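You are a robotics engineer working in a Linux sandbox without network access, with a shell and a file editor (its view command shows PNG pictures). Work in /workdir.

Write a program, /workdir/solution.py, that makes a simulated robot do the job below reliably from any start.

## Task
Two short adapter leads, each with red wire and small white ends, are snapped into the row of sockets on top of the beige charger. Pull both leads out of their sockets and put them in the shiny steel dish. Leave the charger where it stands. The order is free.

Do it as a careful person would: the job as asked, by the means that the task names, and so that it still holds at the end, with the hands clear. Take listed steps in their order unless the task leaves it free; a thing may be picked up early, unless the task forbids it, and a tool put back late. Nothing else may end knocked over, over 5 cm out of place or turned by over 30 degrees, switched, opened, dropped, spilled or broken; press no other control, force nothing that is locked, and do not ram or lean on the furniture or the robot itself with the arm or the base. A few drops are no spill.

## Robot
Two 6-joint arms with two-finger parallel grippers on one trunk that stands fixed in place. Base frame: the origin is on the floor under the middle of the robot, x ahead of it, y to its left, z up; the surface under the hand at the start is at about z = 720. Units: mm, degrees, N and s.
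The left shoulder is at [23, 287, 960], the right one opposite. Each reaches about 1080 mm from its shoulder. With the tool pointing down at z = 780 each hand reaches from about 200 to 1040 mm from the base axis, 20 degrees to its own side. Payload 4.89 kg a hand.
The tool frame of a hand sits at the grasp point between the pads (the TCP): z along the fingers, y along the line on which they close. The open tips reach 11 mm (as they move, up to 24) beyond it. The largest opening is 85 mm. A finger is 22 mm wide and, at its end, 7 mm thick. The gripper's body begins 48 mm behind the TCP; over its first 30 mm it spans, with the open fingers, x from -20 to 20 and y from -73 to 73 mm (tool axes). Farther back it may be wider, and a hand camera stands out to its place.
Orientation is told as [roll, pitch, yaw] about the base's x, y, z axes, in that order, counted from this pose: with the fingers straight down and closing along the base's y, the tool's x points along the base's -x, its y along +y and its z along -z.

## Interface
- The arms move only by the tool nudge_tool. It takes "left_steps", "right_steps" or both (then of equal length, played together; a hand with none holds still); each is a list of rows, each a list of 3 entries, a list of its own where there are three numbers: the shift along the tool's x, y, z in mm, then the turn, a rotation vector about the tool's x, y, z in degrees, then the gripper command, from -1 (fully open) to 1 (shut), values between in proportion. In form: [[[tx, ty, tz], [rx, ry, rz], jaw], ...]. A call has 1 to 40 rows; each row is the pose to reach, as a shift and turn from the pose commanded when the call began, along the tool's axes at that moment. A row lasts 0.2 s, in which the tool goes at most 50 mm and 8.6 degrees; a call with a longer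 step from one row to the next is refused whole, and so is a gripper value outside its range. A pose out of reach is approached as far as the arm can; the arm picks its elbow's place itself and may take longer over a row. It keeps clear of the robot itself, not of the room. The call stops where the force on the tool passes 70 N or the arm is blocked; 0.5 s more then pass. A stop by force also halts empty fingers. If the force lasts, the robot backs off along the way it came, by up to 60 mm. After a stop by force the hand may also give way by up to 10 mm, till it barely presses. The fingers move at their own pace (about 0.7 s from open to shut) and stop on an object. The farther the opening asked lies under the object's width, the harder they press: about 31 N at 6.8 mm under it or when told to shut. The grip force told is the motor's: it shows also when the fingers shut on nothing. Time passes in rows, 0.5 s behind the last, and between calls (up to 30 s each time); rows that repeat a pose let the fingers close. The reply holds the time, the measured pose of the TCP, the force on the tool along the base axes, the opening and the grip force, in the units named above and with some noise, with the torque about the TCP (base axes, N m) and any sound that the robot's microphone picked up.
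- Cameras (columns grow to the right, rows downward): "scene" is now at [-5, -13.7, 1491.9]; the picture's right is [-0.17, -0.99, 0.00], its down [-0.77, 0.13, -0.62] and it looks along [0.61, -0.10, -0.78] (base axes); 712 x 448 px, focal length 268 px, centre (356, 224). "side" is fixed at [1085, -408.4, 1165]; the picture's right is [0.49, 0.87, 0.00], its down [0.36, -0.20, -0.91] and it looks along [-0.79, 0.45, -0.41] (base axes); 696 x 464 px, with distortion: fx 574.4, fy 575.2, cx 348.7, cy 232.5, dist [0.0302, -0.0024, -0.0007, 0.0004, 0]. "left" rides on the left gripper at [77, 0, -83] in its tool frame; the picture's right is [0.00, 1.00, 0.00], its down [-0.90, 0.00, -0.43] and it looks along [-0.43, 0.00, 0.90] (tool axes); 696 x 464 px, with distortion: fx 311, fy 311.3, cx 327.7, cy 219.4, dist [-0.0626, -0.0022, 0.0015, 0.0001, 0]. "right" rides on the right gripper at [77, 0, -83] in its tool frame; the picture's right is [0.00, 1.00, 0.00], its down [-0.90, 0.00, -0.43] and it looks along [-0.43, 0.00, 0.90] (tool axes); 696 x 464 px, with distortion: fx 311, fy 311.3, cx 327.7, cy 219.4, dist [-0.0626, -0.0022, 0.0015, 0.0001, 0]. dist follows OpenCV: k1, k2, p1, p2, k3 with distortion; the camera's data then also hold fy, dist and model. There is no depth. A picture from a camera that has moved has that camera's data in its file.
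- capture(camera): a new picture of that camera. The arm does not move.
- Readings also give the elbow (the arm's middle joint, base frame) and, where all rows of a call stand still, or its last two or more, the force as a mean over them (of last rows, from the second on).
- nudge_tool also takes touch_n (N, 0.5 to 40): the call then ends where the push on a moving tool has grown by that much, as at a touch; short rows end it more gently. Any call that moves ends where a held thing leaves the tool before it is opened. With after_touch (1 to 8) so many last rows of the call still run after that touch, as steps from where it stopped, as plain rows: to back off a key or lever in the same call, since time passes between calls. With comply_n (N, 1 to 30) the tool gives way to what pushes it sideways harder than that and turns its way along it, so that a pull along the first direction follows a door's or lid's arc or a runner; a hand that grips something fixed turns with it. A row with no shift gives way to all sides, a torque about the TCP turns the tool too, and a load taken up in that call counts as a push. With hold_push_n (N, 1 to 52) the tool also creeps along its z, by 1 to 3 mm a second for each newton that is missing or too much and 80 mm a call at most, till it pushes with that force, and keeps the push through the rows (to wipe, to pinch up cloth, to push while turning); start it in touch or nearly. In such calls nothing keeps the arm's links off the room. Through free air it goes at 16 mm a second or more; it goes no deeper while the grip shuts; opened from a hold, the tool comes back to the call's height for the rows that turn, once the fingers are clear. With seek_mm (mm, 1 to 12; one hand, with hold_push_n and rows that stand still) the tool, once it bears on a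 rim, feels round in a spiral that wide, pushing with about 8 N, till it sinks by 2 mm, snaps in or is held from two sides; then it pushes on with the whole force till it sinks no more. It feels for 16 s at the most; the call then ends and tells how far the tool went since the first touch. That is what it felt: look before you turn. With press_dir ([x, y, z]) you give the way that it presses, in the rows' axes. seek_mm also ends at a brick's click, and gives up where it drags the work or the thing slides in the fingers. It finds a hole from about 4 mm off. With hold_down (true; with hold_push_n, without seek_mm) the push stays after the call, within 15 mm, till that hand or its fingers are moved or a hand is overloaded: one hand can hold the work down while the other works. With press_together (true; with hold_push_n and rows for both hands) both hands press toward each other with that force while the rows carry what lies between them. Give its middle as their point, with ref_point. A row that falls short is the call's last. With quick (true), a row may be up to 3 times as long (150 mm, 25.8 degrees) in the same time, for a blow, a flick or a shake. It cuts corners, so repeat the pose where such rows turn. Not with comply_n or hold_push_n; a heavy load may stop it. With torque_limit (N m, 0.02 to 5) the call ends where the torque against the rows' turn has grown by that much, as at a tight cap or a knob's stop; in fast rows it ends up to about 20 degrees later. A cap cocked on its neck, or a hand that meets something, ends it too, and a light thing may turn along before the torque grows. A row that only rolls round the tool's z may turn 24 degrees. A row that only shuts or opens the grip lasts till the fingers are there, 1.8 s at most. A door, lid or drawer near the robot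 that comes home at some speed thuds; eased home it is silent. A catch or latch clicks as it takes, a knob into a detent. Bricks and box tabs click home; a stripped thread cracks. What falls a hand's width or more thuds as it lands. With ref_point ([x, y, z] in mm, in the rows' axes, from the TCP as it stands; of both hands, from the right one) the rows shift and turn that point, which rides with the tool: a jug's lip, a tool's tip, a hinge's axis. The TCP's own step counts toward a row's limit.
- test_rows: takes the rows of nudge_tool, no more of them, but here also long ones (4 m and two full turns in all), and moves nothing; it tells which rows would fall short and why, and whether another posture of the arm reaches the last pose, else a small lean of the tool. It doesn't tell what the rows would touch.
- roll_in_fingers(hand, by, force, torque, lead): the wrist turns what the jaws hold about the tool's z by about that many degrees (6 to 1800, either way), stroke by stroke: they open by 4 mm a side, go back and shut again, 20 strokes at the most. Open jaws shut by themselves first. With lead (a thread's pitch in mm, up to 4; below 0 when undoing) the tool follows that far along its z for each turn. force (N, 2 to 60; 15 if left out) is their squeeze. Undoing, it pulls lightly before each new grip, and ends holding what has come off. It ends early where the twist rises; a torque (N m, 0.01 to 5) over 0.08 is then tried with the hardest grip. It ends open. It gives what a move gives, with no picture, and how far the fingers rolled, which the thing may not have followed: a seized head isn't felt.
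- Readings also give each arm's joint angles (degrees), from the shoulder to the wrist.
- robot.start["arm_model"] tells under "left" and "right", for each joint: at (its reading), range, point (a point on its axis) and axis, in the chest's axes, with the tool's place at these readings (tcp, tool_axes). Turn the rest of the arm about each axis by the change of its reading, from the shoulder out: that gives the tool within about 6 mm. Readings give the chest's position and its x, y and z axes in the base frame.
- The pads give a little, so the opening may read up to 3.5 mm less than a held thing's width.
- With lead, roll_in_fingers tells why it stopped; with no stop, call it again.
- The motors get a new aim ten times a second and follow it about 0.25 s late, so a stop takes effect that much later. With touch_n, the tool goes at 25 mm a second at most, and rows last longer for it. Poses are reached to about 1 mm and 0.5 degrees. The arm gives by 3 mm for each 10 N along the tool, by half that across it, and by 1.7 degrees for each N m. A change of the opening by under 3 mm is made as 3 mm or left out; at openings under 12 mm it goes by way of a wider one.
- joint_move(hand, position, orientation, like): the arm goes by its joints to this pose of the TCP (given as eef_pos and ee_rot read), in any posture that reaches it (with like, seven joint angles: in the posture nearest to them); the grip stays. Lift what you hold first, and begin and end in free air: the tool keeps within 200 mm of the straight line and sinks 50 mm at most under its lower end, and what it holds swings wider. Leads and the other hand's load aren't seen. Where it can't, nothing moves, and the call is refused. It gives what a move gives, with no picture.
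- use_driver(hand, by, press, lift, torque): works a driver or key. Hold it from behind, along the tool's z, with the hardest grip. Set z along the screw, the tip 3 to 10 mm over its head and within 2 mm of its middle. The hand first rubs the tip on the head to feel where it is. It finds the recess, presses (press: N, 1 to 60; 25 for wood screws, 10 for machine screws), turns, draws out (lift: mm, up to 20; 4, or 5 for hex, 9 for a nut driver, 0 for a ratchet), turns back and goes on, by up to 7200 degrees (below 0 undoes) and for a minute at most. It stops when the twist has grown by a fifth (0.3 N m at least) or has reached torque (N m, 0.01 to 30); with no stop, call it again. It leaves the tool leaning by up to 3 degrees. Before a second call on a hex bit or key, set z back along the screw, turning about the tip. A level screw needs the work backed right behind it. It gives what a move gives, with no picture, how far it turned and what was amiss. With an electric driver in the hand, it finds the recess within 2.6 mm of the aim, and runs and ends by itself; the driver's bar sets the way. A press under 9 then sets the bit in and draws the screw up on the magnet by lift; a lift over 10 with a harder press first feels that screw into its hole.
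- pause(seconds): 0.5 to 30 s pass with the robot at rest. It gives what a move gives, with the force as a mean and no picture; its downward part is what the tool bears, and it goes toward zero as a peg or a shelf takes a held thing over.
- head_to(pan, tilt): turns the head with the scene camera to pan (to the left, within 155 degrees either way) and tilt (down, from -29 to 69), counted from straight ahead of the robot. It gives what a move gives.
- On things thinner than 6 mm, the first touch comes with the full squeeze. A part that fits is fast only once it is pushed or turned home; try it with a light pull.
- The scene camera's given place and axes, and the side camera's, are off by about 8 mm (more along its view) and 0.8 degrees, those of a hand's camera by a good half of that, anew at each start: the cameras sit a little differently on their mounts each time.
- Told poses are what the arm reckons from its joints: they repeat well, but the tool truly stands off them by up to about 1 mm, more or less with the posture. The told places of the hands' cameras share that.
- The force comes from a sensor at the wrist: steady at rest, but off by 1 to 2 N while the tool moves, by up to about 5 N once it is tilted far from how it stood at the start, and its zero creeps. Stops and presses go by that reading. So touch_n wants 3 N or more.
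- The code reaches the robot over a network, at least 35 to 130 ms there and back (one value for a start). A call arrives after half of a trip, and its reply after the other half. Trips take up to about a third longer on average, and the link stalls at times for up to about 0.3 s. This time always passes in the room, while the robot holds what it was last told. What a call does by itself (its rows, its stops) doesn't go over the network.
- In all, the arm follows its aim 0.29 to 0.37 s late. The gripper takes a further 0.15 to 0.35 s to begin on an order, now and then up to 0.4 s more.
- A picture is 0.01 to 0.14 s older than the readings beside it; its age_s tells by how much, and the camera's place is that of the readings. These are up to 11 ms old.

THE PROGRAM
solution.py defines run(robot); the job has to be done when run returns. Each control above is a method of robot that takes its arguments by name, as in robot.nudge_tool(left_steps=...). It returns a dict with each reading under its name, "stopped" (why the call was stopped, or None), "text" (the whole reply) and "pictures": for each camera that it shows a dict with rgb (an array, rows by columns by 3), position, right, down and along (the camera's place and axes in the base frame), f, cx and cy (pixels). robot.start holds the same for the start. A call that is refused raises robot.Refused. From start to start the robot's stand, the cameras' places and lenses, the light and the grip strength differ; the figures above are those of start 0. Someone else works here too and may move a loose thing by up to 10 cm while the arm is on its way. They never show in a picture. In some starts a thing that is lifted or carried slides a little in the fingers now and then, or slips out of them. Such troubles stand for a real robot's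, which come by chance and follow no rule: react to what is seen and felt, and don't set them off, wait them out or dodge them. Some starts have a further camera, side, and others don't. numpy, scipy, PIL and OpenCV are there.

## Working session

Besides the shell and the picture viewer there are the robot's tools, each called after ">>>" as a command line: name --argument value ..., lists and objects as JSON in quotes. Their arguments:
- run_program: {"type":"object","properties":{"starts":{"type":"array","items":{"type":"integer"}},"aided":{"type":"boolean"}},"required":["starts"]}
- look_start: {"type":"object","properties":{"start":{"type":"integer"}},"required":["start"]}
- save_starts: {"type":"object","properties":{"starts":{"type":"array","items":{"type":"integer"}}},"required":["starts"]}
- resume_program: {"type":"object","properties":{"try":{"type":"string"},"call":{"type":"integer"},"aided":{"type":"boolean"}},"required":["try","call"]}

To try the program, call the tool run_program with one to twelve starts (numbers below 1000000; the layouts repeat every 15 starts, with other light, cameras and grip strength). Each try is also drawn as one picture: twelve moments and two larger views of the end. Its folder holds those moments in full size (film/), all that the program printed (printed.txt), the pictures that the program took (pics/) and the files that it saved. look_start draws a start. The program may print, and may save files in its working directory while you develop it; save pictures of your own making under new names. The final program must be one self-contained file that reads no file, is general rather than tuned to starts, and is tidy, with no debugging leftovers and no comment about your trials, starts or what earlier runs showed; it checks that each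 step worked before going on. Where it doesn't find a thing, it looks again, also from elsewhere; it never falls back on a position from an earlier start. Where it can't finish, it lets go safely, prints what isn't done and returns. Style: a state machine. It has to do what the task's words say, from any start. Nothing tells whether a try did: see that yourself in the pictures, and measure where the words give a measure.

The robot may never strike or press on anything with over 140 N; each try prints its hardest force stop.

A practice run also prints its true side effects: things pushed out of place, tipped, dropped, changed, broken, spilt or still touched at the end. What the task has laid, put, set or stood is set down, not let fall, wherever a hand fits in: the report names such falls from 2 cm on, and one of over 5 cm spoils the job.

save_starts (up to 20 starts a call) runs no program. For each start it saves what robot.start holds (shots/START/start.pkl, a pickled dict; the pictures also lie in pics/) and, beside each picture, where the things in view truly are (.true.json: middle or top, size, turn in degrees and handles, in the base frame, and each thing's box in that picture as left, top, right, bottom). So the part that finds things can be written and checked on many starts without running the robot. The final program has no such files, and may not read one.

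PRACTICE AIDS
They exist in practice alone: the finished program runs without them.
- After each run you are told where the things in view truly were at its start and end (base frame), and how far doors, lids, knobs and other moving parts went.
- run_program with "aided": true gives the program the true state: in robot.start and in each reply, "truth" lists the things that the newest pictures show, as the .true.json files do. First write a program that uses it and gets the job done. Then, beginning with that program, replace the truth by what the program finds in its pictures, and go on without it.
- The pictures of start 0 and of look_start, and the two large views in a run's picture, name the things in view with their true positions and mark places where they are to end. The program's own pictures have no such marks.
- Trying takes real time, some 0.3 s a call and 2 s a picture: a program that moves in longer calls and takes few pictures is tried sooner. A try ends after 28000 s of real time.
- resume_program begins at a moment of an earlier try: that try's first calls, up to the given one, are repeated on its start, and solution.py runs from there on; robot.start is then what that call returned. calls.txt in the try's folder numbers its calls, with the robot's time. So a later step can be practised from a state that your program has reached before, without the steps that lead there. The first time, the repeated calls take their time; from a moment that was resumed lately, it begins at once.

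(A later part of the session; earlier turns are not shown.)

View /workdir/v/a.png

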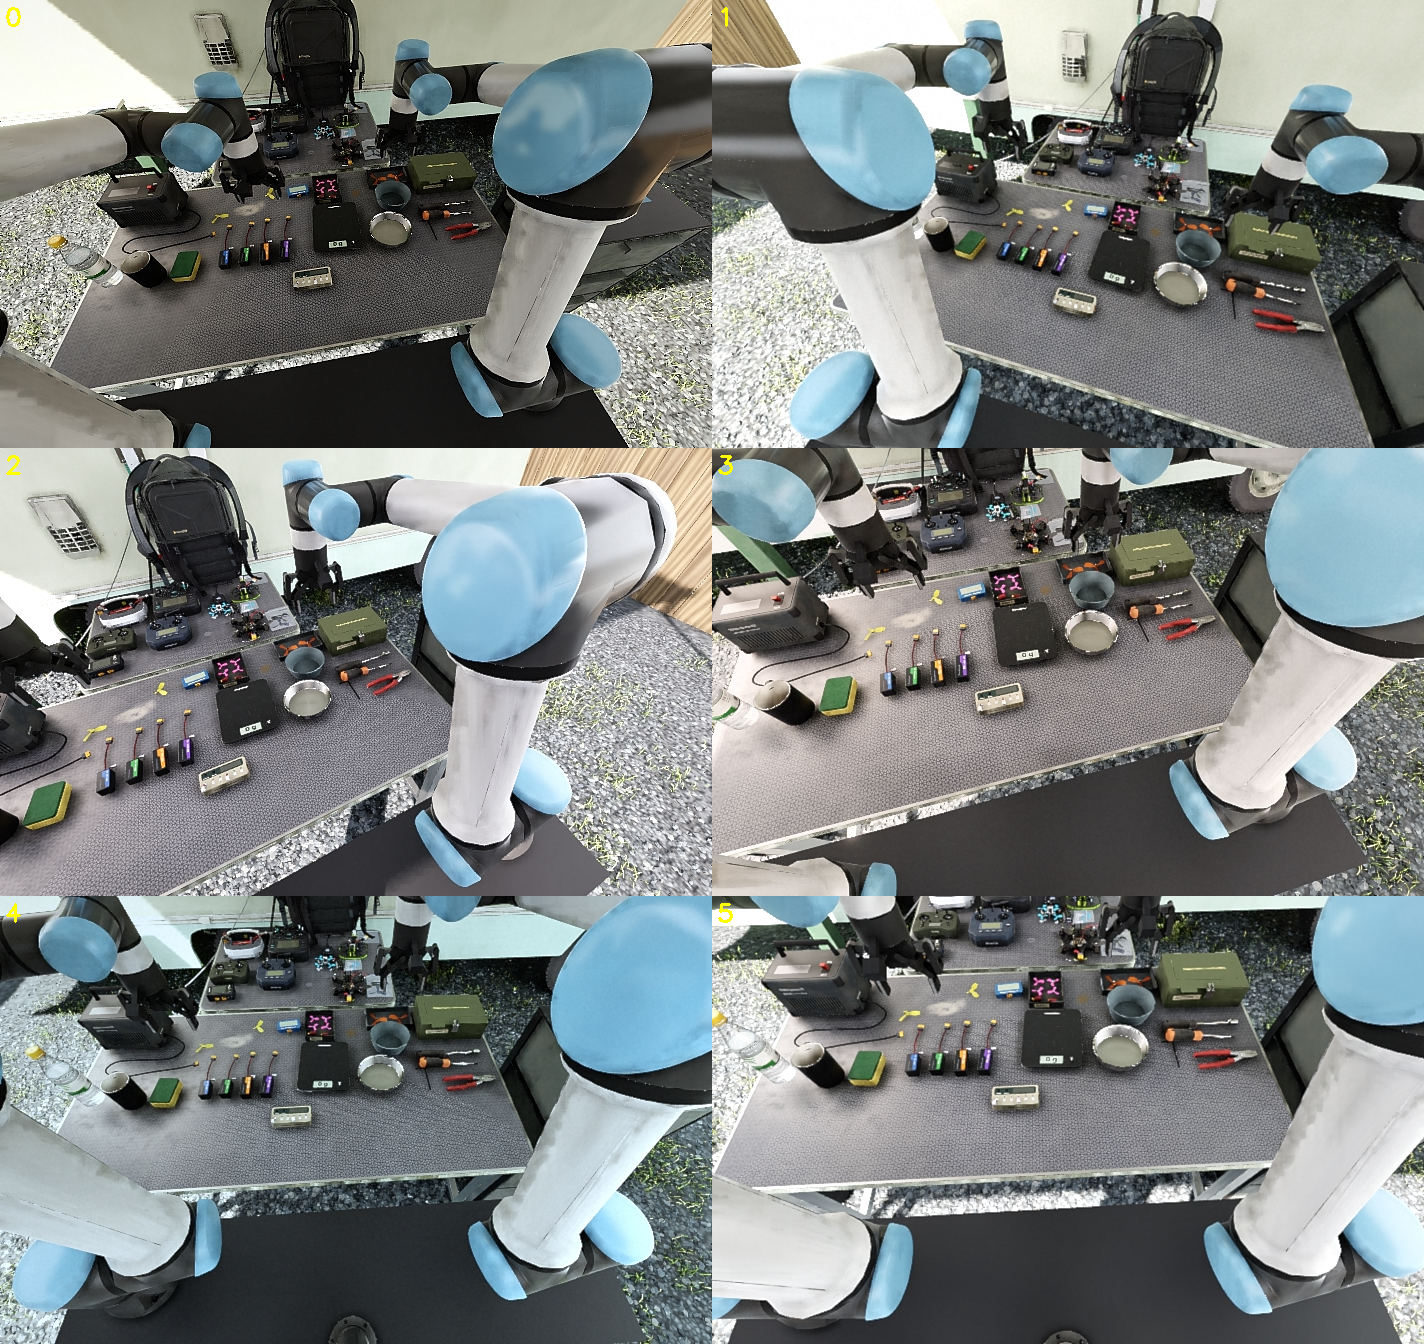

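View /workdir/v/b.png

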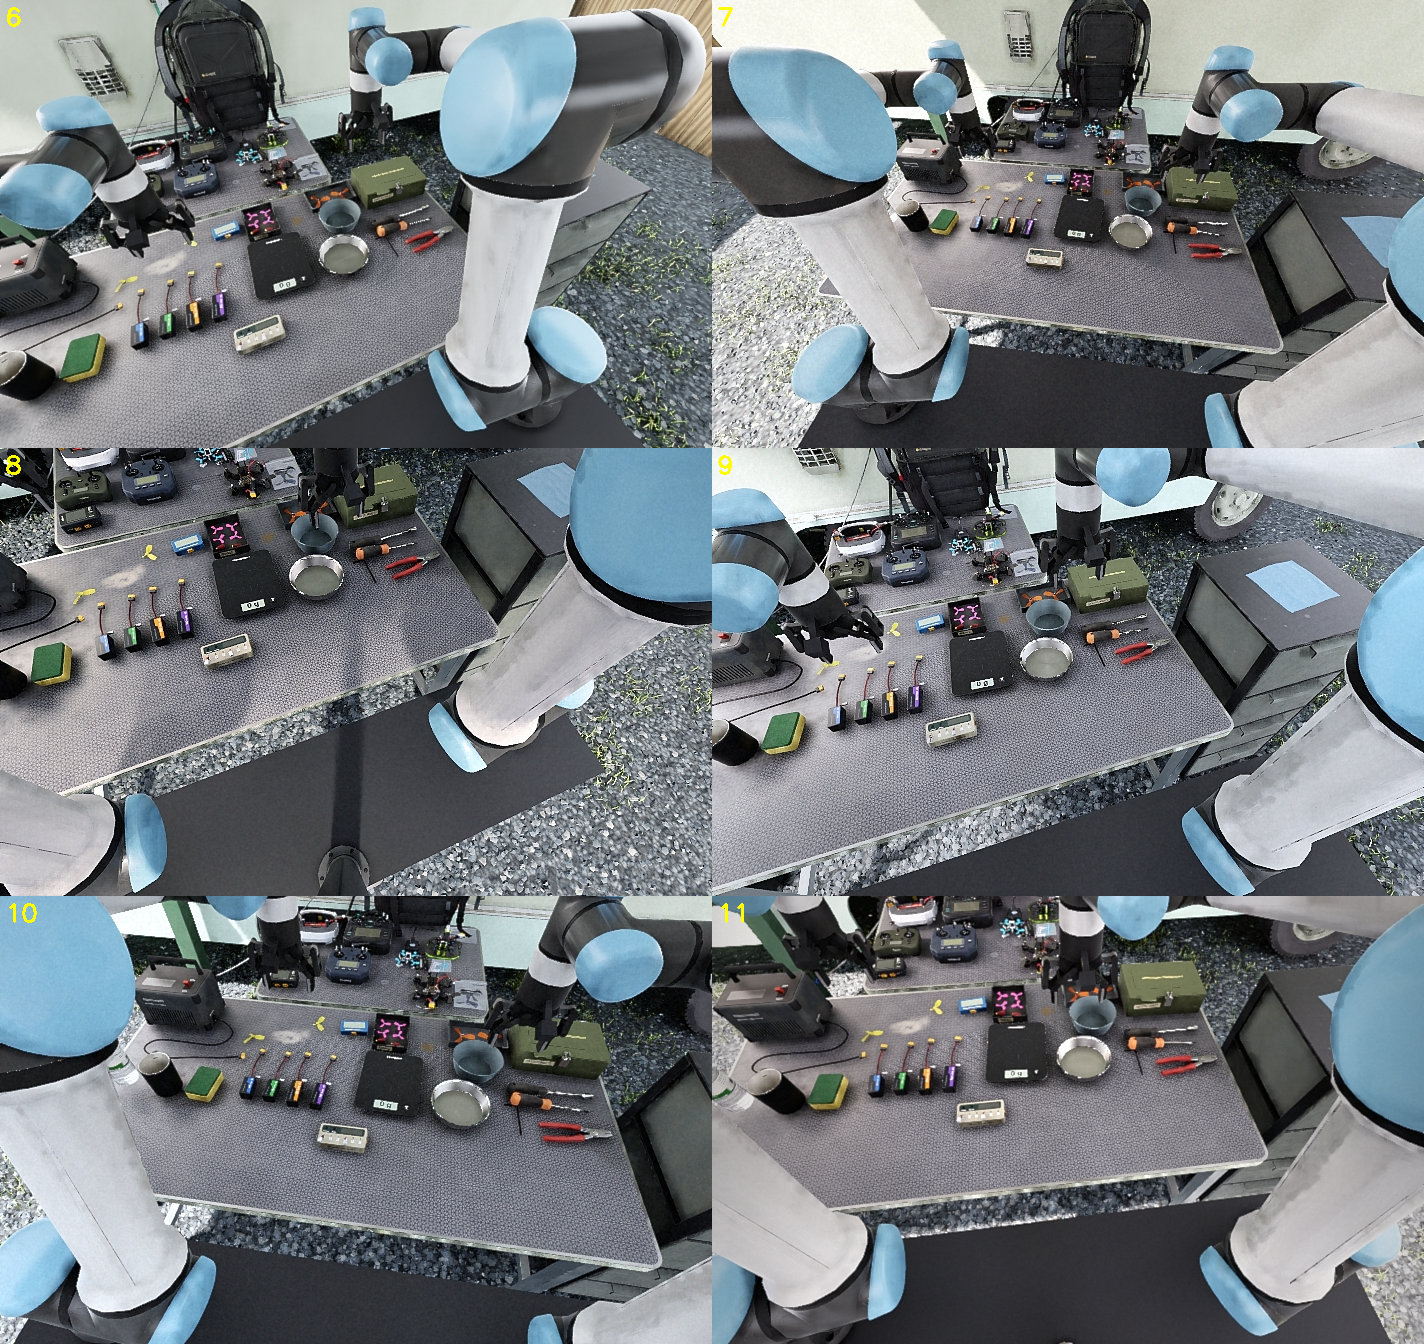

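```bash
cd /workdir; cat > lib.py <<'E'
import numpy as np, cv2, math, pickle
from scipy.spatial.transform import Rotation as Rot, Slerp
R0=np.diag([-1.,1.,-1.])
def rot_of(rpy): return Rot.from_euler('xyz',rpy,degrees=True).as_matrix()@R0
def rpy_of(R): return Rot.from_matrix(R@R0).as_euler('xyz',degrees=True)
class B:
    def __init__(s,robot):
        s.r=robot; s.last=robot.start; s.jaw={'left':-1,'right':-1}; s.n=0
    def pose(s,h): return np.array(s.last[h+'_eef_pos']),rot_of(s.last[h+'_ee_rot'])
    def rows(s,h,p,R,jaw,step,turn):
        p0,Rr=s.pose(h)
        d=Rr.T@(np.array(p,float)-p0); rv=Rot.from_matrix(Rr.T@R).as_rotvec(degrees=True)
        n=int(max(1,math.ceil(np.linalg.norm(d)/step),math.ceil(np.linalg.norm(rv)/turn)))
        return [[(d*k/n).tolist(),(rv*k/n).tolist(),jaw] for k in range(1,n+1)]
    def go(s,h,p,rpy=None,jaw=None,step=35,turn=7,hold=1,**kw):
        if jaw is not None: s.jaw[h]=jaw
        R=s.pose(h)[1] if rpy is None else (rot_of(rpy) if np.ndim(rpy)==1 else rpy)
        rows=s.rows(h,p,R,s.jaw[h],step,turn); rows+= [rows[-1]]*hold
        s.last=s.r.nudge_tool(**{h+'_steps':rows},**kw); s.say(h); return s.last
    def say(s,h):
        l=s.last
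        print(f"t={l['clock']} {h} pos={l[h+'_eef_pos']} rot={l[h+'_ee_rot']} F={l[h+'_ft_force']} T={l[h+'_wrist_torque']} open={l[h+'_opening']} gf={l[h+'_grip_force']} stop={l['stopped']} pics={list(l.get('pictures',{}))}", [x for x in l['text'].split('\n') if 'sound' in x.lower() or 'hear' in x.lower()])
    def cap(s,c):
        r=s.r.capture(camera=c); return r['pictures'][c]
E
cat lib.py > solution.py; cat >> solution.py <<'E'
def run(robot):
    b=B(robot)
    r=b.go('left',[420,60,900],[0,0,0]); print(r['text']); print(r.keys())
    b.cap('left')
    b.go('left',[410,68,810],[0,0,0]); b.cap('left')
    b.go('left',[405,95,790],[0,0,0]); b.cap('left')
    b.go('left',[405,68,830],[0,0,0])
    b.go('left',[405,68,830],[0,0,-90])
    b.go('left',[405,85,790],[0,0,-90]); b.cap('left')
    b.go('left',[405,30,790],[0,0,-90]); b.cap('left')
    b.go('left',[405,68,830],[0,0,0])
    b.go('left',[400,68,790],[0,-30,0]); b.cap('left')
    b.go('left',[405,68,850],[0,0,0])
    b.go('left',[405,68,850],[0,0,90])
    b.go('left',[405,100,790],[0,0,90]); b.cap('left')
    b.go('left',[405,68,900],[0,0,0])
    b.go('right',[555,-235,900],[0,0,0]); b.cap('right')
    b.go('right',[555,-235,820],[0,0,0]); b.cap('right')
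    b.cap('scene')
E
```

```text
(no output)
```

>>> run_program --starts '[0]' --aided true

```text
start 0: the program ran to its end; ended at 33 s after 25 calls; force stops 0; side effects: none; picture: runs/002_start0/film.png
truly, at the start (base frame, mm): red adapter lead middle [396.0, 39.0, 758.0], turned -90.0 degrees; steel parts dish middle [555.0, -235.0, 741.0], turned -90.0 degrees; red adapter lead middle [396.0, 97.0, 756.0], turned -90.0 degrees; grey wash bowl middle [713.0, -285.0, 747.0], turned -90.0 degrees; purple flight battery middle [551.0, 132.0, 733.0], turned -4.0 degrees; orange flight battery middle [551.0, 198.0, 733.0], turned 1.0 degrees; six-port charger charge key middle [435.0, 92.0, 746.0], slid to -0.0 (shut 0.0, open 2.0); six-port charger store key middle [435.0, 72.0, 746.0], slid to -0.0 (shut 0.0, open 2.0); purple battery lead middle [631.0, 133.0, 728.0]; green flight battery middle [551.0, 262.0, 733.0], turned -2.0 degrees; orange battery lead middle [631.0, 206.0, 728.0]; six-port charger port two middle [405.0, 77.0, 746.0], slid to -0.0 (shut 0.0, open 0.0); six-port charger port three middle [405.0, 59.0, 746.0], slid to -0.0 (shut 0.0, open 0.0); green battery lead middle [624.0, 266.0, 728.0]; beige six-port charger middle [420.0, 50.0, 733.0], turned -90.0 degrees; six-port charger port five middle [405.0, 23.0, 746.0], slid to -0.0 (shut 0.0, open 0.0)
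truly, at the end (base frame, mm): red adapter lead middle [396.0, 39.0, 758.0], turned -90.0 degrees; steel parts dish middle [555.0, -235.0, 741.0], turned -90.0 degrees; red adapter lead middle [396.0, 97.0, 756.0], turned -90.0 degrees; six-port charger port two middle [405.0, 77.0, 746.0], slid to -0.0 (shut 0.0, open 0.0); six-port charger port three middle [405.0, 59.0, 746.0], slid to -0.0 (shut 0.0, open 0.0); six-port charger store key middle [435.0, 72.0, 746.0], slid to -0.0 (shut 0.0, open 2.0); six-port charger port one middle [405.0, 95.0, 746.0], slid to -0.0 (shut 0.0, open 0.0); six-port charger port four middle [405.0, 41.0, 746.0], slid to -0.0 (shut 0.0, open 0.0); six-port charger charge key middle [435.0, 92.0, 746.0], slid to -0.0 (shut 0.0, open 2.0); kitchen scale tare button middle [531.0, -101.0, 739.0], slid to -0.0 (shut 0.0, open 2.0); six-port charger port five middle [405.0, 23.0, 746.0], slid to -0.0 (shut 0.0, open 0.0); six-port charger port six middle [405.0, 5.0, 746.0], slid to -0.0 (shut 0.0, open 0.0); beige six-port charger middle [420.0, 50.0, 733.0], turned -90.0 degrees; hex key middle [550.0, -380.0, 722.0], turned 0.0 degrees; grey wash bowl middle [713.0, -285.0, 747.0], turned -90.0 degrees; six-port charger power inlet middle [420.0, -8.0, 732.0], slid to -0.0 (shut 0.0, open 0.0)
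truly, parts that move: six-port charger charge key slides from 0 (shut) to 2 (open) mm: -0 at the start, -0 to -0 on the way, -0 at the end; six-port charger store key slides from 0 (shut) to 2 (open) mm: -0 at the start, -0 to -0 on the way, -0 at the end; six-port charger port two slides from 0 (shut) to 0 (open) mm: -0 at the start, -0 to -0 on the way, -0 at the end; six-port charger port three slides from 0 (shut) to 0 (open) mm: -0 at the start, -0 to -0 on the way, -0 at the end; six-port charger port five slides from 0 (shut) to 0 (open) mm: -0 at the start, -0 to -0 on the way, -0 at the end; six-port charger port six slides from 0 (shut) to 0 (open) mm: -0 at the start, -0 to -0 on the way, -0 at the end; six-port charger power inlet slides from 0 (shut) to 0 (open) mm: -0 at the start, -0 to -0 on the way, -0 at the end; kitchen scale tare button slides from 0 (shut) to 2 (open) mm: -0 at the start, -0 to -0 on the way, -0 at the end
ion: [-0.0, -0.1, 959.9]
chest axes: [[1.0, 0.0, 0.0], [0.0, 1.0, 0.0], [0.0, 0.0, 1.0]]
head pan, tilt: [-9.6, 51.5]
dict_keys(['stopped', 'text', 'clock', 'left_eef_pos', 'left_ee_rot', 'left_ft_force', 'left_wrist_torque', 'left_opening', 'left_grip_force', 'left_joint angles', 'left_elbow', 'right_eef_pos', 'right_ee_rot', 'right_ft_force', 'right_wrist_torque', 'right_opening', 'right_grip_force', 'right_joint angles', 'right_elbow', "left joints allow a turn about the tool's z of", 'chest position', 'chest axes', 'head pan, tilt', 'truth', 'pictures'])
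t=3.9 left pos=[410.6, 68.7, 809.9] rot=[0.0, -0.1, 0.0] F=[0.0, -0.3, 0.0] T=[0.04, -0.01, 0.01] open=85.2 gf=0.2 stop=None pics=[] []
t=5.2 left pos=[404.8, 94.8, 790.7] rot=[0.0, -0.2, 0.0] F=[0.3, -1.0, 0.3] T=[0.14, 0.02, 0.0] open=85.2 gf=0.1 stop=None pics=[] []
t=6.6 left pos=[404.8, 67.9, 829.6] rot=[0.1, 0.3, 0.0] F=[-0.1, 0.0, 0.3] T=[0.01, -0.02, 0.0] open=85.2 gf=0.0 stop=None pics=[] []
t=10.1 left pos=[405.7, 67.6, 829.6] rot=[0.2, 0.0, -90.0] F=[-0.1, -0.2, -0.1] T=[0.03, -0.02, 0.0] open=85.2 gf=0.1 stop=None pics=[] []
t=11.4 left pos=[404.7, 85.3, 790.3] rot=[0.0, 0.0, -89.9] F=[-0.3, 0.2, 0.4] T=[-0.04, -0.04, 0.0] open=85.2 gf=0.0 stop=None pics=[] []
t=12.9 left pos=[405.1, 30.1, 789.9] rot=[0.0, 0.1, -90.0] F=[-0.1, 0.2, -0.2] T=[-0.02, -0.02, -0.01] open=85.2 gf=0.1 stop=None pics=[] []
t=16.6 left pos=[405.0, 67.5, 829.7] rot=[-0.3, -0.1, -0.1] F=[0.2, 0.1, -0.2] T=[-0.02, 0.01, 0.0] open=85.2 gf=0.0 stop=None pics=[] []
t=18.5 left pos=[400.0, 68.6, 790.7] rot=[0.1, -29.8, -0.1] F=[-0.7, 0.2, -0.8] T=[-0.04, -0.16, -0.01] open=85.2 gf=0.0 stop=None pics=[] []
t=20.5 left pos=[404.9, 68.0, 849.6] rot=[0.1, -0.1, -0.2] F=[0.1, 0.1, 0.4] T=[-0.02, 0.01, -0.02] open=85.2 gf=0.1 stop=None pics=[] []
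t=24.0 left pos=[404.7, 68.1, 849.7] rot=[0.2, 0.2, 90.4] F=[0.2, 0.1, 0.4] T=[0.0, 0.02, -0.01] open=85.2 gf=0.1 stop=None pics=[] []
t=25.4 left pos=[406.1, 100.3, 791.0] rot=[0.0, -0.2, 89.8] F=[-0.2, -0.5, 0.2] T=[0.07, -0.03, 0.01] open=85.2 gf=0.0 stop=None pics=[] []
t=29.0 left pos=[404.5, 68.0, 899.5] rot=[-0.2, -0.1, -0.1] F=[0.3, -0.3, -0.5] T=[0.04, 0.03, 0.01] open=85.2 gf=0.0 stop=None pics=[] []
t=30.9 right pos=[554.8, -235.0, 900.4] rot=[-0.1, 0.1, -0.1] F=[0.3, -0.2, -0.1] T=[0.03, 0.05, 0.01] open=85.2 gf=0.0 stop=None pics=[] []
t=32.6 right pos=[555.3, -234.9, 819.7] rot=[-0.1, 0.1, 0.0] F=[0.4, -0.3, -0.5] T=[0.03, 0.06, 0.01] open=85.2 gf=0.1 stop=None pics=[] []
```

```bash
cd /workdir; ls runs/002_start0 runs/002_start0/pics; head -c 3000 runs/002_start0/printed.txt; cat runs/002_start0/calls.txt | cut -c1-200 | head -30
```

```text
runs/002_start0:
calls.txt
film
film.png
pics
printed.txt
solution.py

runs/002_start0/pics:
000_left.json
000_left.png
000_right.json
000_right.png
000_scene.json
000_scene.png
000_side.json
000_side.png
002_left.json
002_left.png
004_left.json
004_left.png
007_left.json
007_left.png
012_left.json
012_left.png
014_left.json
014_left.png
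018_left.json
018_left.png
023_left.json
023_left.png
027_right.json
027_right.png
029_right.json
029_right.png
030_scene.json
030_scene.png
t=2.2 left pos=[419.4, 60.0, 899.9] rot=[0.0, 0.1, 0.0] F=[0.3, 0.0, 0.1] T=[0.0, 0.05, 0.01] open=85.2 gf=0.0 stop=None pics=[] []
clock: 2.2
left_eef_pos: [419.4, 60.0, 899.9]
left_ee_rot: [0.0, 0.1, 0.0]
left_ft_force: [0.3, 0.0, 0.1]
left_wrist_torque: [0.0, 0.05, 0.01]
left_opening: 85.2
left_grip_force: 0.0
left_joint angles: [29.7, 10.5, 0.0, 116.5, 127.0, 89.9, 29.7]
left_elbow: [124.0, 375.2, 1378.0]
right_eef_pos: [663.2, -264.2, 988.8]
right_ee_rot: [0.0, 0.1, -0.1]
right_ft_force: [0.2, -0.2, 0.4]
right_wrist_torque: [0.02, 0.03, 0.0]
right_opening: 85.2
right_grip_force: 0.0
right_joint angles: [2.1, 19.1, 0.0, 90.3, 109.4, 90.0, 2.1]
right_elbow: [198.8, -407.9, 1362.0]
left joints allow a turn about the tool's z of: [200.0, -140.0]
chest position: [-0.0, -0.1, 959.9]
chest axes: [[1.0, 0.0, 0.0], [0.0, 1.0, 0.0], [0.0, 0.0, 1.0]]
head pan, tilt: [-9.6, 51.5]
dict_keys(['stopped', 'text', 'clock', 'left_eef_pos', 'left_ee_rot', 'left_ft_force', 'left_wrist_torque', 'left_opening', 'left_grip_force', 'left_joint angles', 'left_elbow', 'right_eef_pos', 'right_ee_rot', 'right_ft_force', 'right_wrist_torque', 'right_opening', 'right_grip_force', 'right_joint angles', 'right_elbow', "left joints allow a turn about the tool's z of", 'chest position', 'chest axes', 'head pan, tilt', 'truth', 'pictures'])
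t=3.9 left pos=[410.6, 68.7, 809.9] rot=[0.0, -0.1, 0.0] F=[0.0, -0.3, 0.0] T=[0.04, -0.01, 0.01] open=85.2 gf=0.2 stop=None pics=[] []
t=5.2 left pos=[404.8, 94.8, 790.7] rot=[0.0, -0.2, 0.0] F=[0.3, -1.0, 0.3] T=[0.14, 0.02, 0.0] open=85.2 gf=0.1 stop=None pics=[] []
t=6.6 left pos=[404.8, 67.9, 829.6] rot=[0.1, 0.3, 0.0] F=[-0.1, 0.0, 0.3] T=[0.01, -0.02, 0.0] open=85.2 gf=0.0 stop=None pics=[] []
t=10.1 left pos=[405.7, 67.6, 829.6] rot=[0.2, 0.0, -90.0] F=[-0.1, -0.2, -0.1] T=[0.03, -0.02, 0.0] open=85.2 gf=0.1 stop=None pics=[] []
t=11.4 left pos=[404.7, 85.3, 790.3] rot=[0.0, 0.0, -89.9] F=[-0.3, 0.2, 0.4] T=[-0.04, -0.04, 0.0] open=85.2 gf=0.0 stop=None pics=[] []
t=12.9 left pos=[405.1, 30.1, 789.9] rot=[0.0, 0.1, -90.0] F=[-0.1, 0.2, -0.2] T=[-0.02, -0.02, -0.01] open=85.2 gf=0.1 stop=None pics=[] []
t=16.6 left pos=[405.0, 67.5, 829.7] rot=[-0.3, -0.1, -0.1] F=[0.2, 0.1, -0.2] T=[-0.02, 0.01, 0.0] open=85.2 gf=0.0 stop=None pics=[] []
t=18.5 left pos=[400.0, 68.6, 790.7] rot=[0.1, -29.8, -0.1] F=[-0.7, 0.2, -0.8] T=[-0.04, -0.16, -0.01] open=85.2 gf=0.0 stop=None pics=[] []
t=20.5 left pos=[404.9, 68.0, 849.6] rot=[0.1, -0.1, -0.2] F=[0.1, 0.1, 0.4] T=[-0.02, 0.01, -0.02] open=85.2 gf=0.1 stop=None pics=[] []
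t=24.0 left pos=[404.7, 68.1, 849.7] rot=[0.2, 0.2, 90.4] F=[0.2, 0.1, 0.4] T=[0.0, 0.02, -0.01] open=85.2 gf=0.1 stop=None pics=[] []
t=25.4 left pos=[406.1, 100.3, 791.0] rot=[0.0, -0.2, 89.8] F=[-0.2, -0.5, 0.2] T=[0.07, -0.03, 0.01] open=85.2 gf=0.0 stop=None pics=[] []
t=29.0 left pos=[404.5, 68.0, 899.5] rot=[-0.2, -0.1, -0.1] F=[0.3, -0.3, -0.5] T=[0.04, 0.03, 0.01] open=85.2 gf=0.0 stop=None pics=[] []
t=30.9 right 1 2.2 s nudge_tool
2 2.4 s capture
3 3.9 s nudge_tool
4 4.0 s capture
5 5.2 s nudge_tool
6 5.3 s capture
7 6.6 s nudge_tool
8 10.1 s nudge_tool
9 11.4 s nudge_tool
10 11.5 s capture
11 12.9 s nudge_tool
12 13.1 s capture
13 16.6 s nudge_tool
14 18.5 s nudge_tool
15 18.6 s capture
16 20.5 s nudge_tool
17 24.0 s nudge_tool
18 25.4 s nudge_tool
19 25.5 s capture
20 29.0 s nudge_tool
21 30.9 s nudge_tool
22 31.1 s capture
23 32.6 s nudge_tool
24 32.7 s capture
25 32.9 s capture
```

```bash
cd /workdir; cat > grid.py <<'E'
import cv2,sys,numpy as np,os
out=sys.argv[1]; cols=int(sys.argv[2]); fs=sys.argv[3:]
ims=[]
for f in fs:
    im=cv2.imread(f); im=cv2.resize(im,(696,464)); cv2.putText(im,'/'.join(f.split('/')[-3:]),(5,20),0,0.6,(0,255,255),2); ims.append(im)
while len(ims)%cols: ims.append(ims[0]*0)
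cv2.imwrite(out,np.vstack([np.hstack(ims[i:i+cols]) for i in range(0,len(ims),cols)]))
E
cat > crop.py <<'E'
import cv2,sys,numpy as np
# crop.py out scale file:x0,y0,x1,y1 ...
out=sys.argv[1]; k=float(sys.argv[2]); ims=[]
for a in sys.argv[3:]:
    f,b=a.split(':'); x0,y0,x1,y1=map(int,b.split(','))
    ims.append(cv2.resize(cv2.imread(f)[y0:y1,x0:x1],None,fx=k,fy=k,interpolation=cv2.INTER_CUBIC))
W=max(i.shape[1] for i in ims)
cv2.imwrite(out,np.vstack([np.pad(i,((0,4),(0,W-i.shape[1]),(0,0))) for i in ims]))
E
P=runs/002_start0/pics; python3 grid.py v/a.png 2 $P/002_left.png $P/004_left.png $P/007_left.png $P/012_left.png $P/014_left.png $P/018_left.png; python3 grid.py v/b.png 2 $P/023_left.png $P/027_right.png $P/029_right.png $P/030_scene.png
```

```text
(no output)
```

View /workdir/v/a.png

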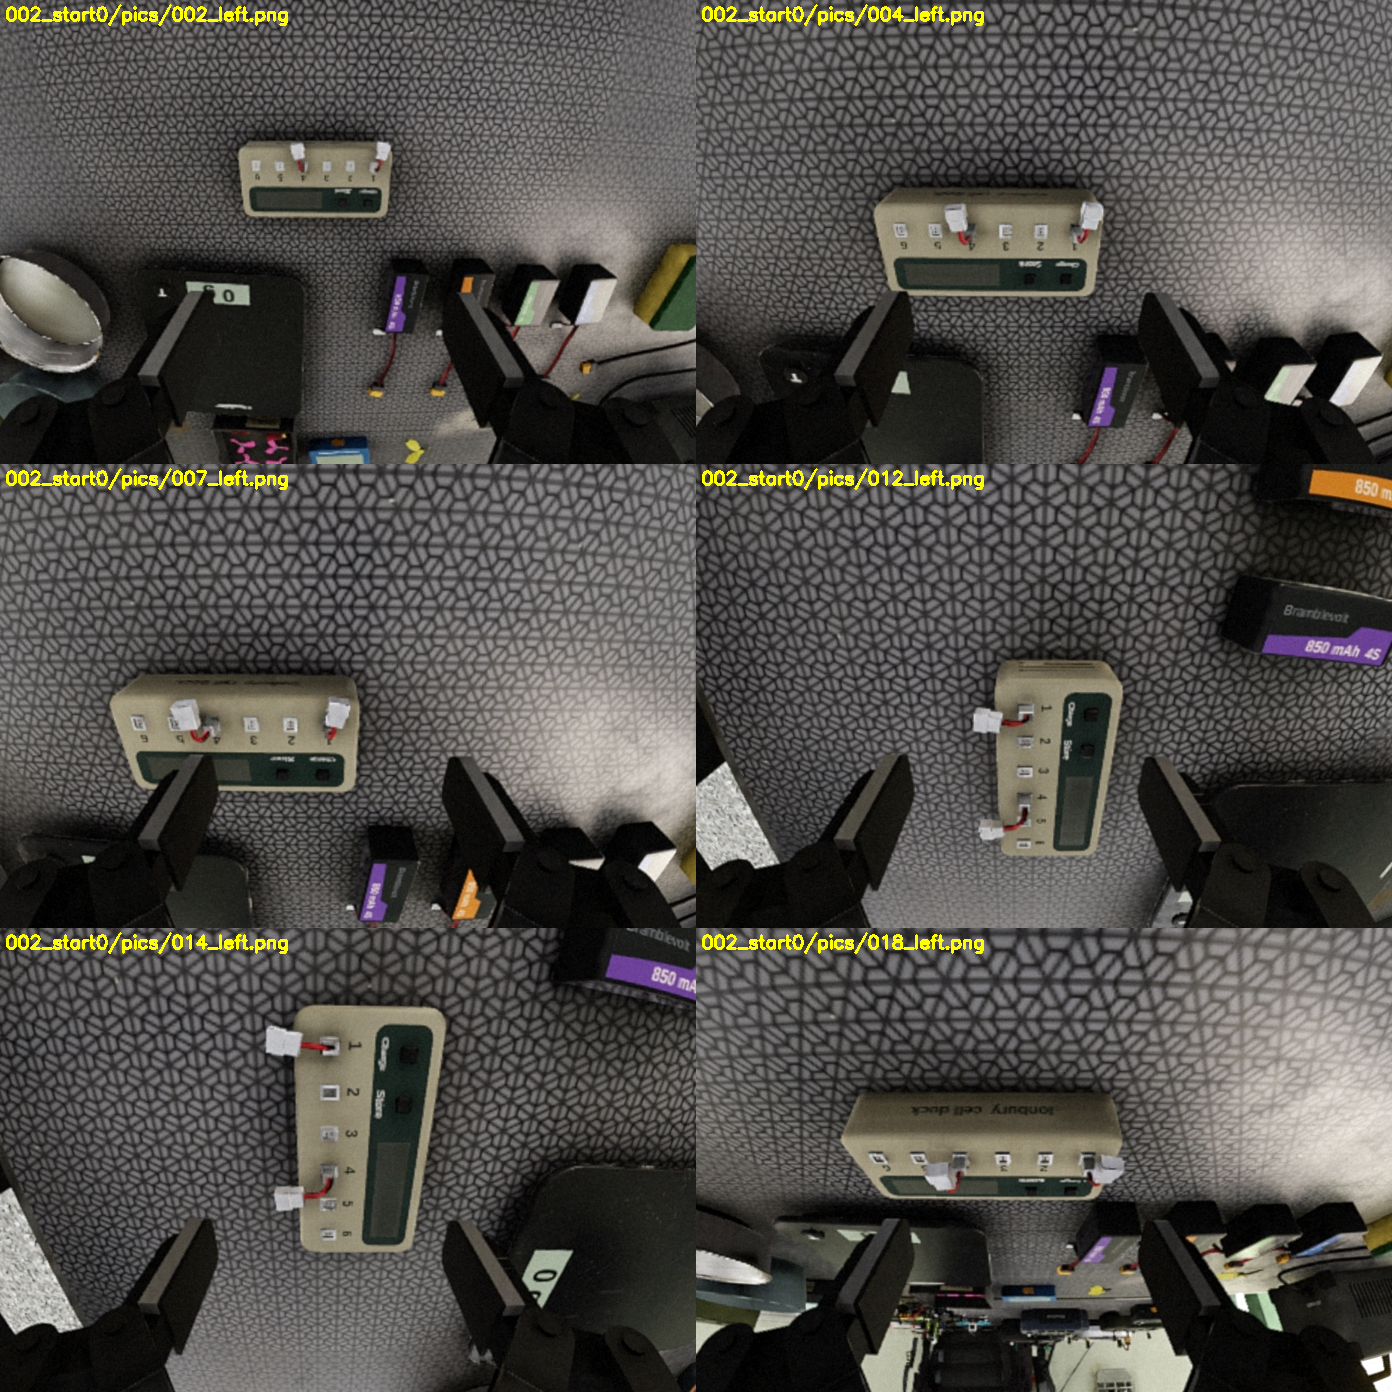

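View /workdir/v/b.png

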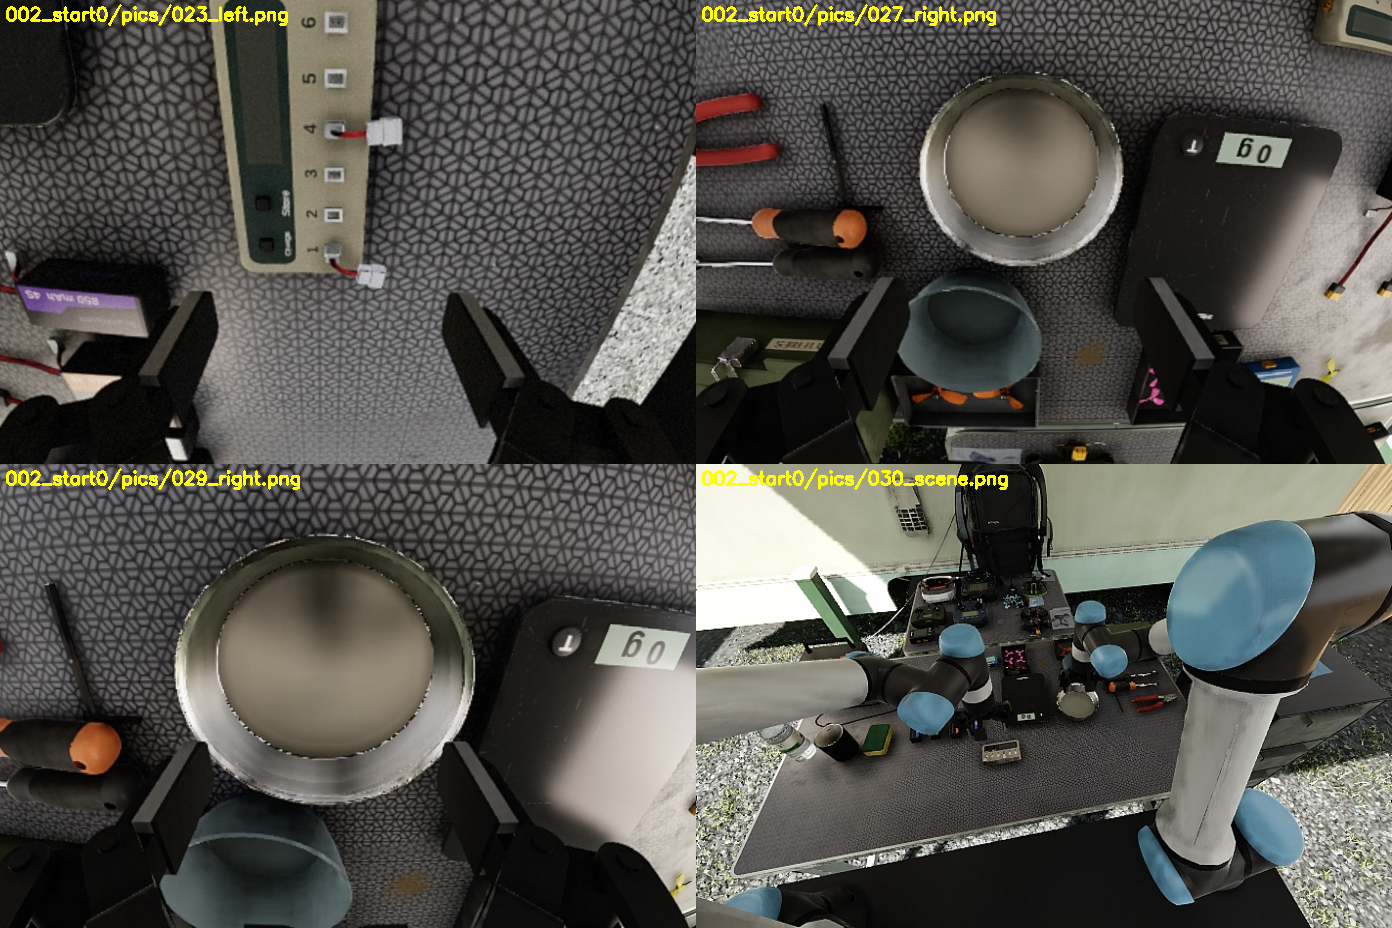

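```bash
cd /workdir; P=runs/002_start0/pics; python3 crop.py v/a.png 5 $P/007_left.png:100,200,370,335 $P/018_left.png:140,160,430,280;  python3 crop.py v/b.png 5 $P/012_left.png:250,190,440,400 ; python3 crop.py v/c.png 5 $P/014_left.png:250,80,440,330; python3 crop.py v/d.png 5 $P/023_left.png:240,60,430,300; python3 -c "
import cv2,numpy as np
a=[cv2.imread(f'v/{x}.png') for x in 'bcd']; H=max(i.shape[0] for i in a)
cv2.imwrite('v/e.png',cv2.resize(np.hstack([np.pad(i,((0,H-i.shape[0]),(0,4),(0,0))) for i in a]),None,fx=.66,fy=.66,interpolation=cv2.INTER_AREA))"
```

```text
(no output)
```

View /workdir/v/a.png

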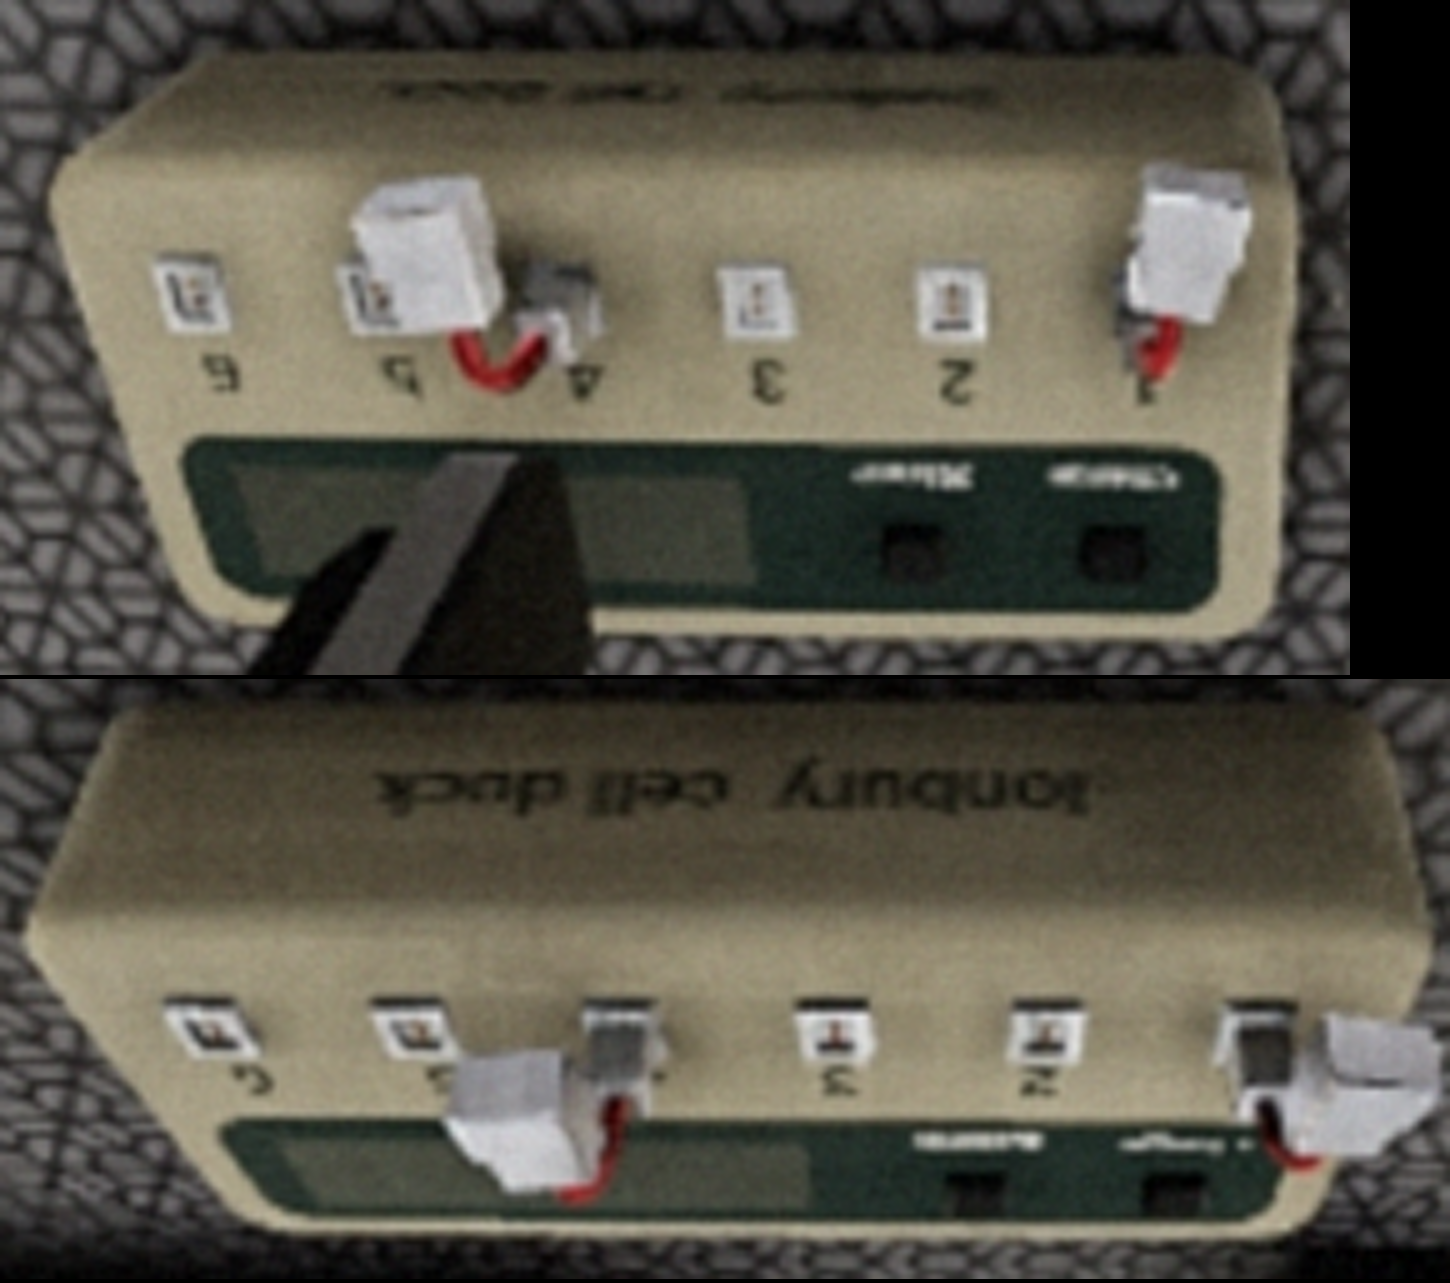

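View /workdir/v/e.png

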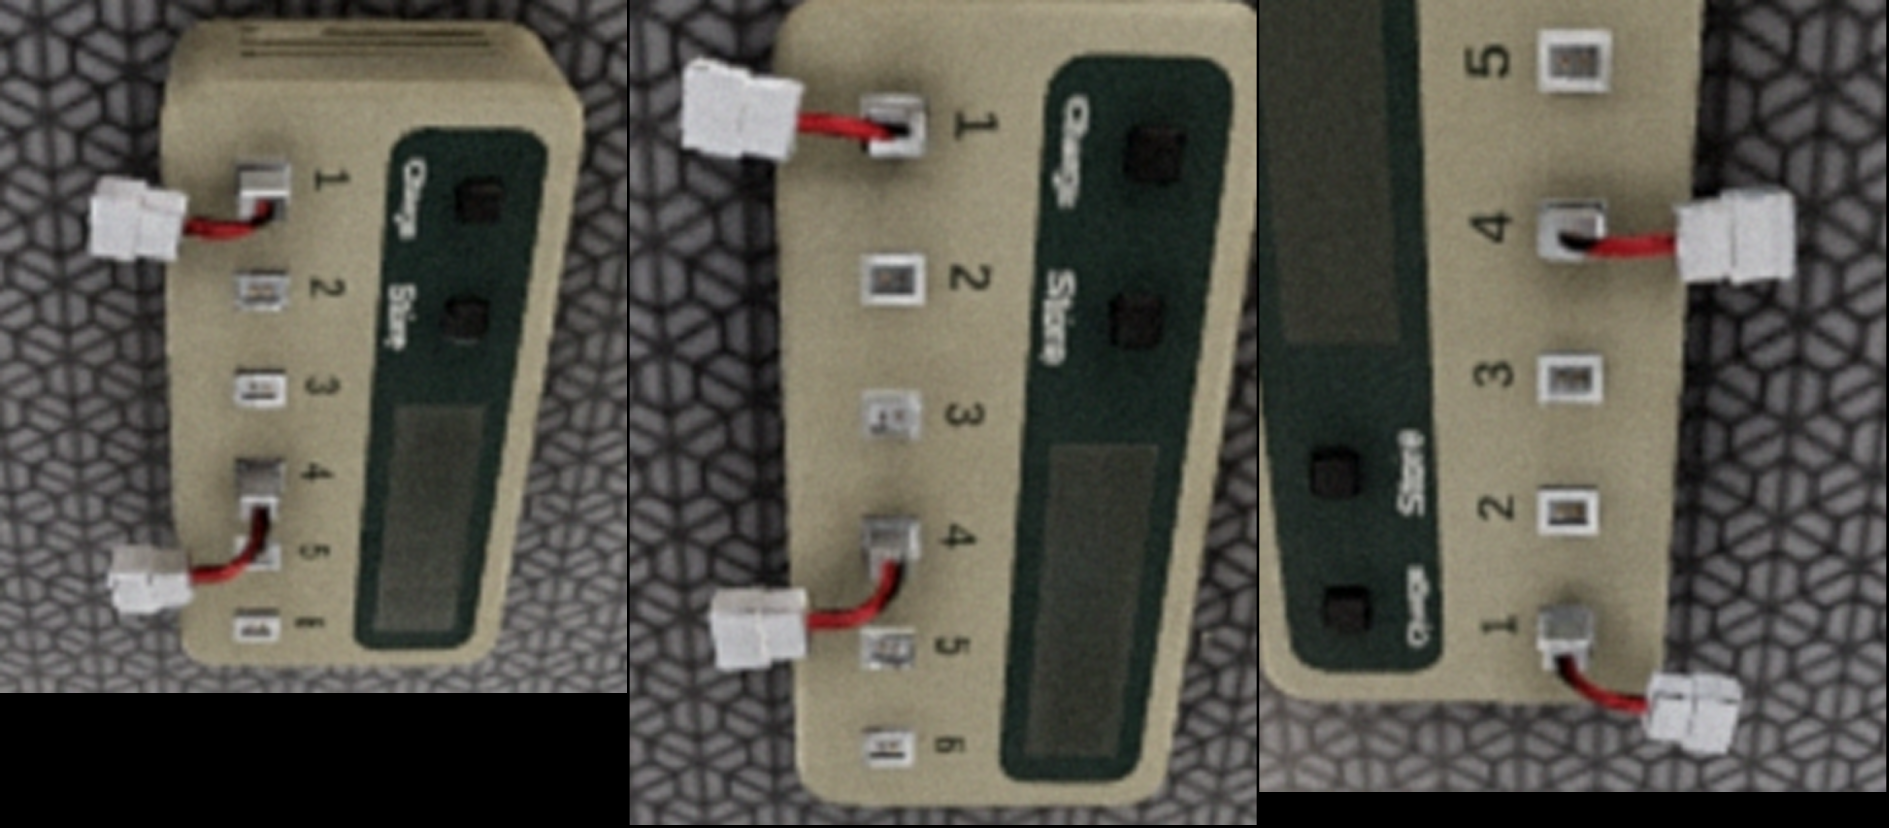

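```bash
cd /workdir; cat >> lib.py <<'E'
    def rel(s,h,d,n=1,jaw=None,hold=1,**kw):
        if jaw is not None: s.jaw[h]=jaw
        R=s.pose(h)[1]; d=R.T@np.array(d,float)
        rows=[[(d*k/n).tolist(),[0,0,0],s.jaw[h]] for k in range(1,n+1)]; rows+=[rows[-1]]*hold
        s.last=s.r.nudge_tool(**{h+'_steps':rows},**kw); s.say(h); return s.last
def J(w): return 1-2*w/85.
def truth(r,*names):
    for t in r.get('truth',[]):
        if any(n in t['name'] for n in names) and 'size' in t: print('   T',t['name'],t['centre'],t.get('size'),t.get('yaw'),t.get('tilt'),t.get('foot_top_z'))
E
cat lib.py > solution.py; cat >> solution.py <<'E'
def run(robot):
    b=B(robot)
    b.go('left',[410,200,900],[0,0,0])
    b.go('right',[400,-100,900],[0,-45,90])
    b.go('right',[400,-5,780],[0,-45,90]); b.cap('right')
    b.go('right',[400,-60,780],[0,-45,90]); b.cap('right')
    b.go('left',[409,95,850],[0,0,0],jaw=J(16))
    b.go('left',[409,95,800],[0,0,0]); b.cap('left')
    b.go('left',[409,95,778],[0,0,0]); b.cap('left'); b.cap('right')
    r=b.rel('left',[0,0,-14],n=14,touch_n=4); print(r['text'])
    b.last=robot.pause(seconds=0.5); b.say('left')
    b.cap('left'); b.cap('right')
    for i in range(4):
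        b.rel('left',[0,0,1.0],hold=2)
    b.cap('left'); b.cap('right')
E
```

```text
(no output)
```

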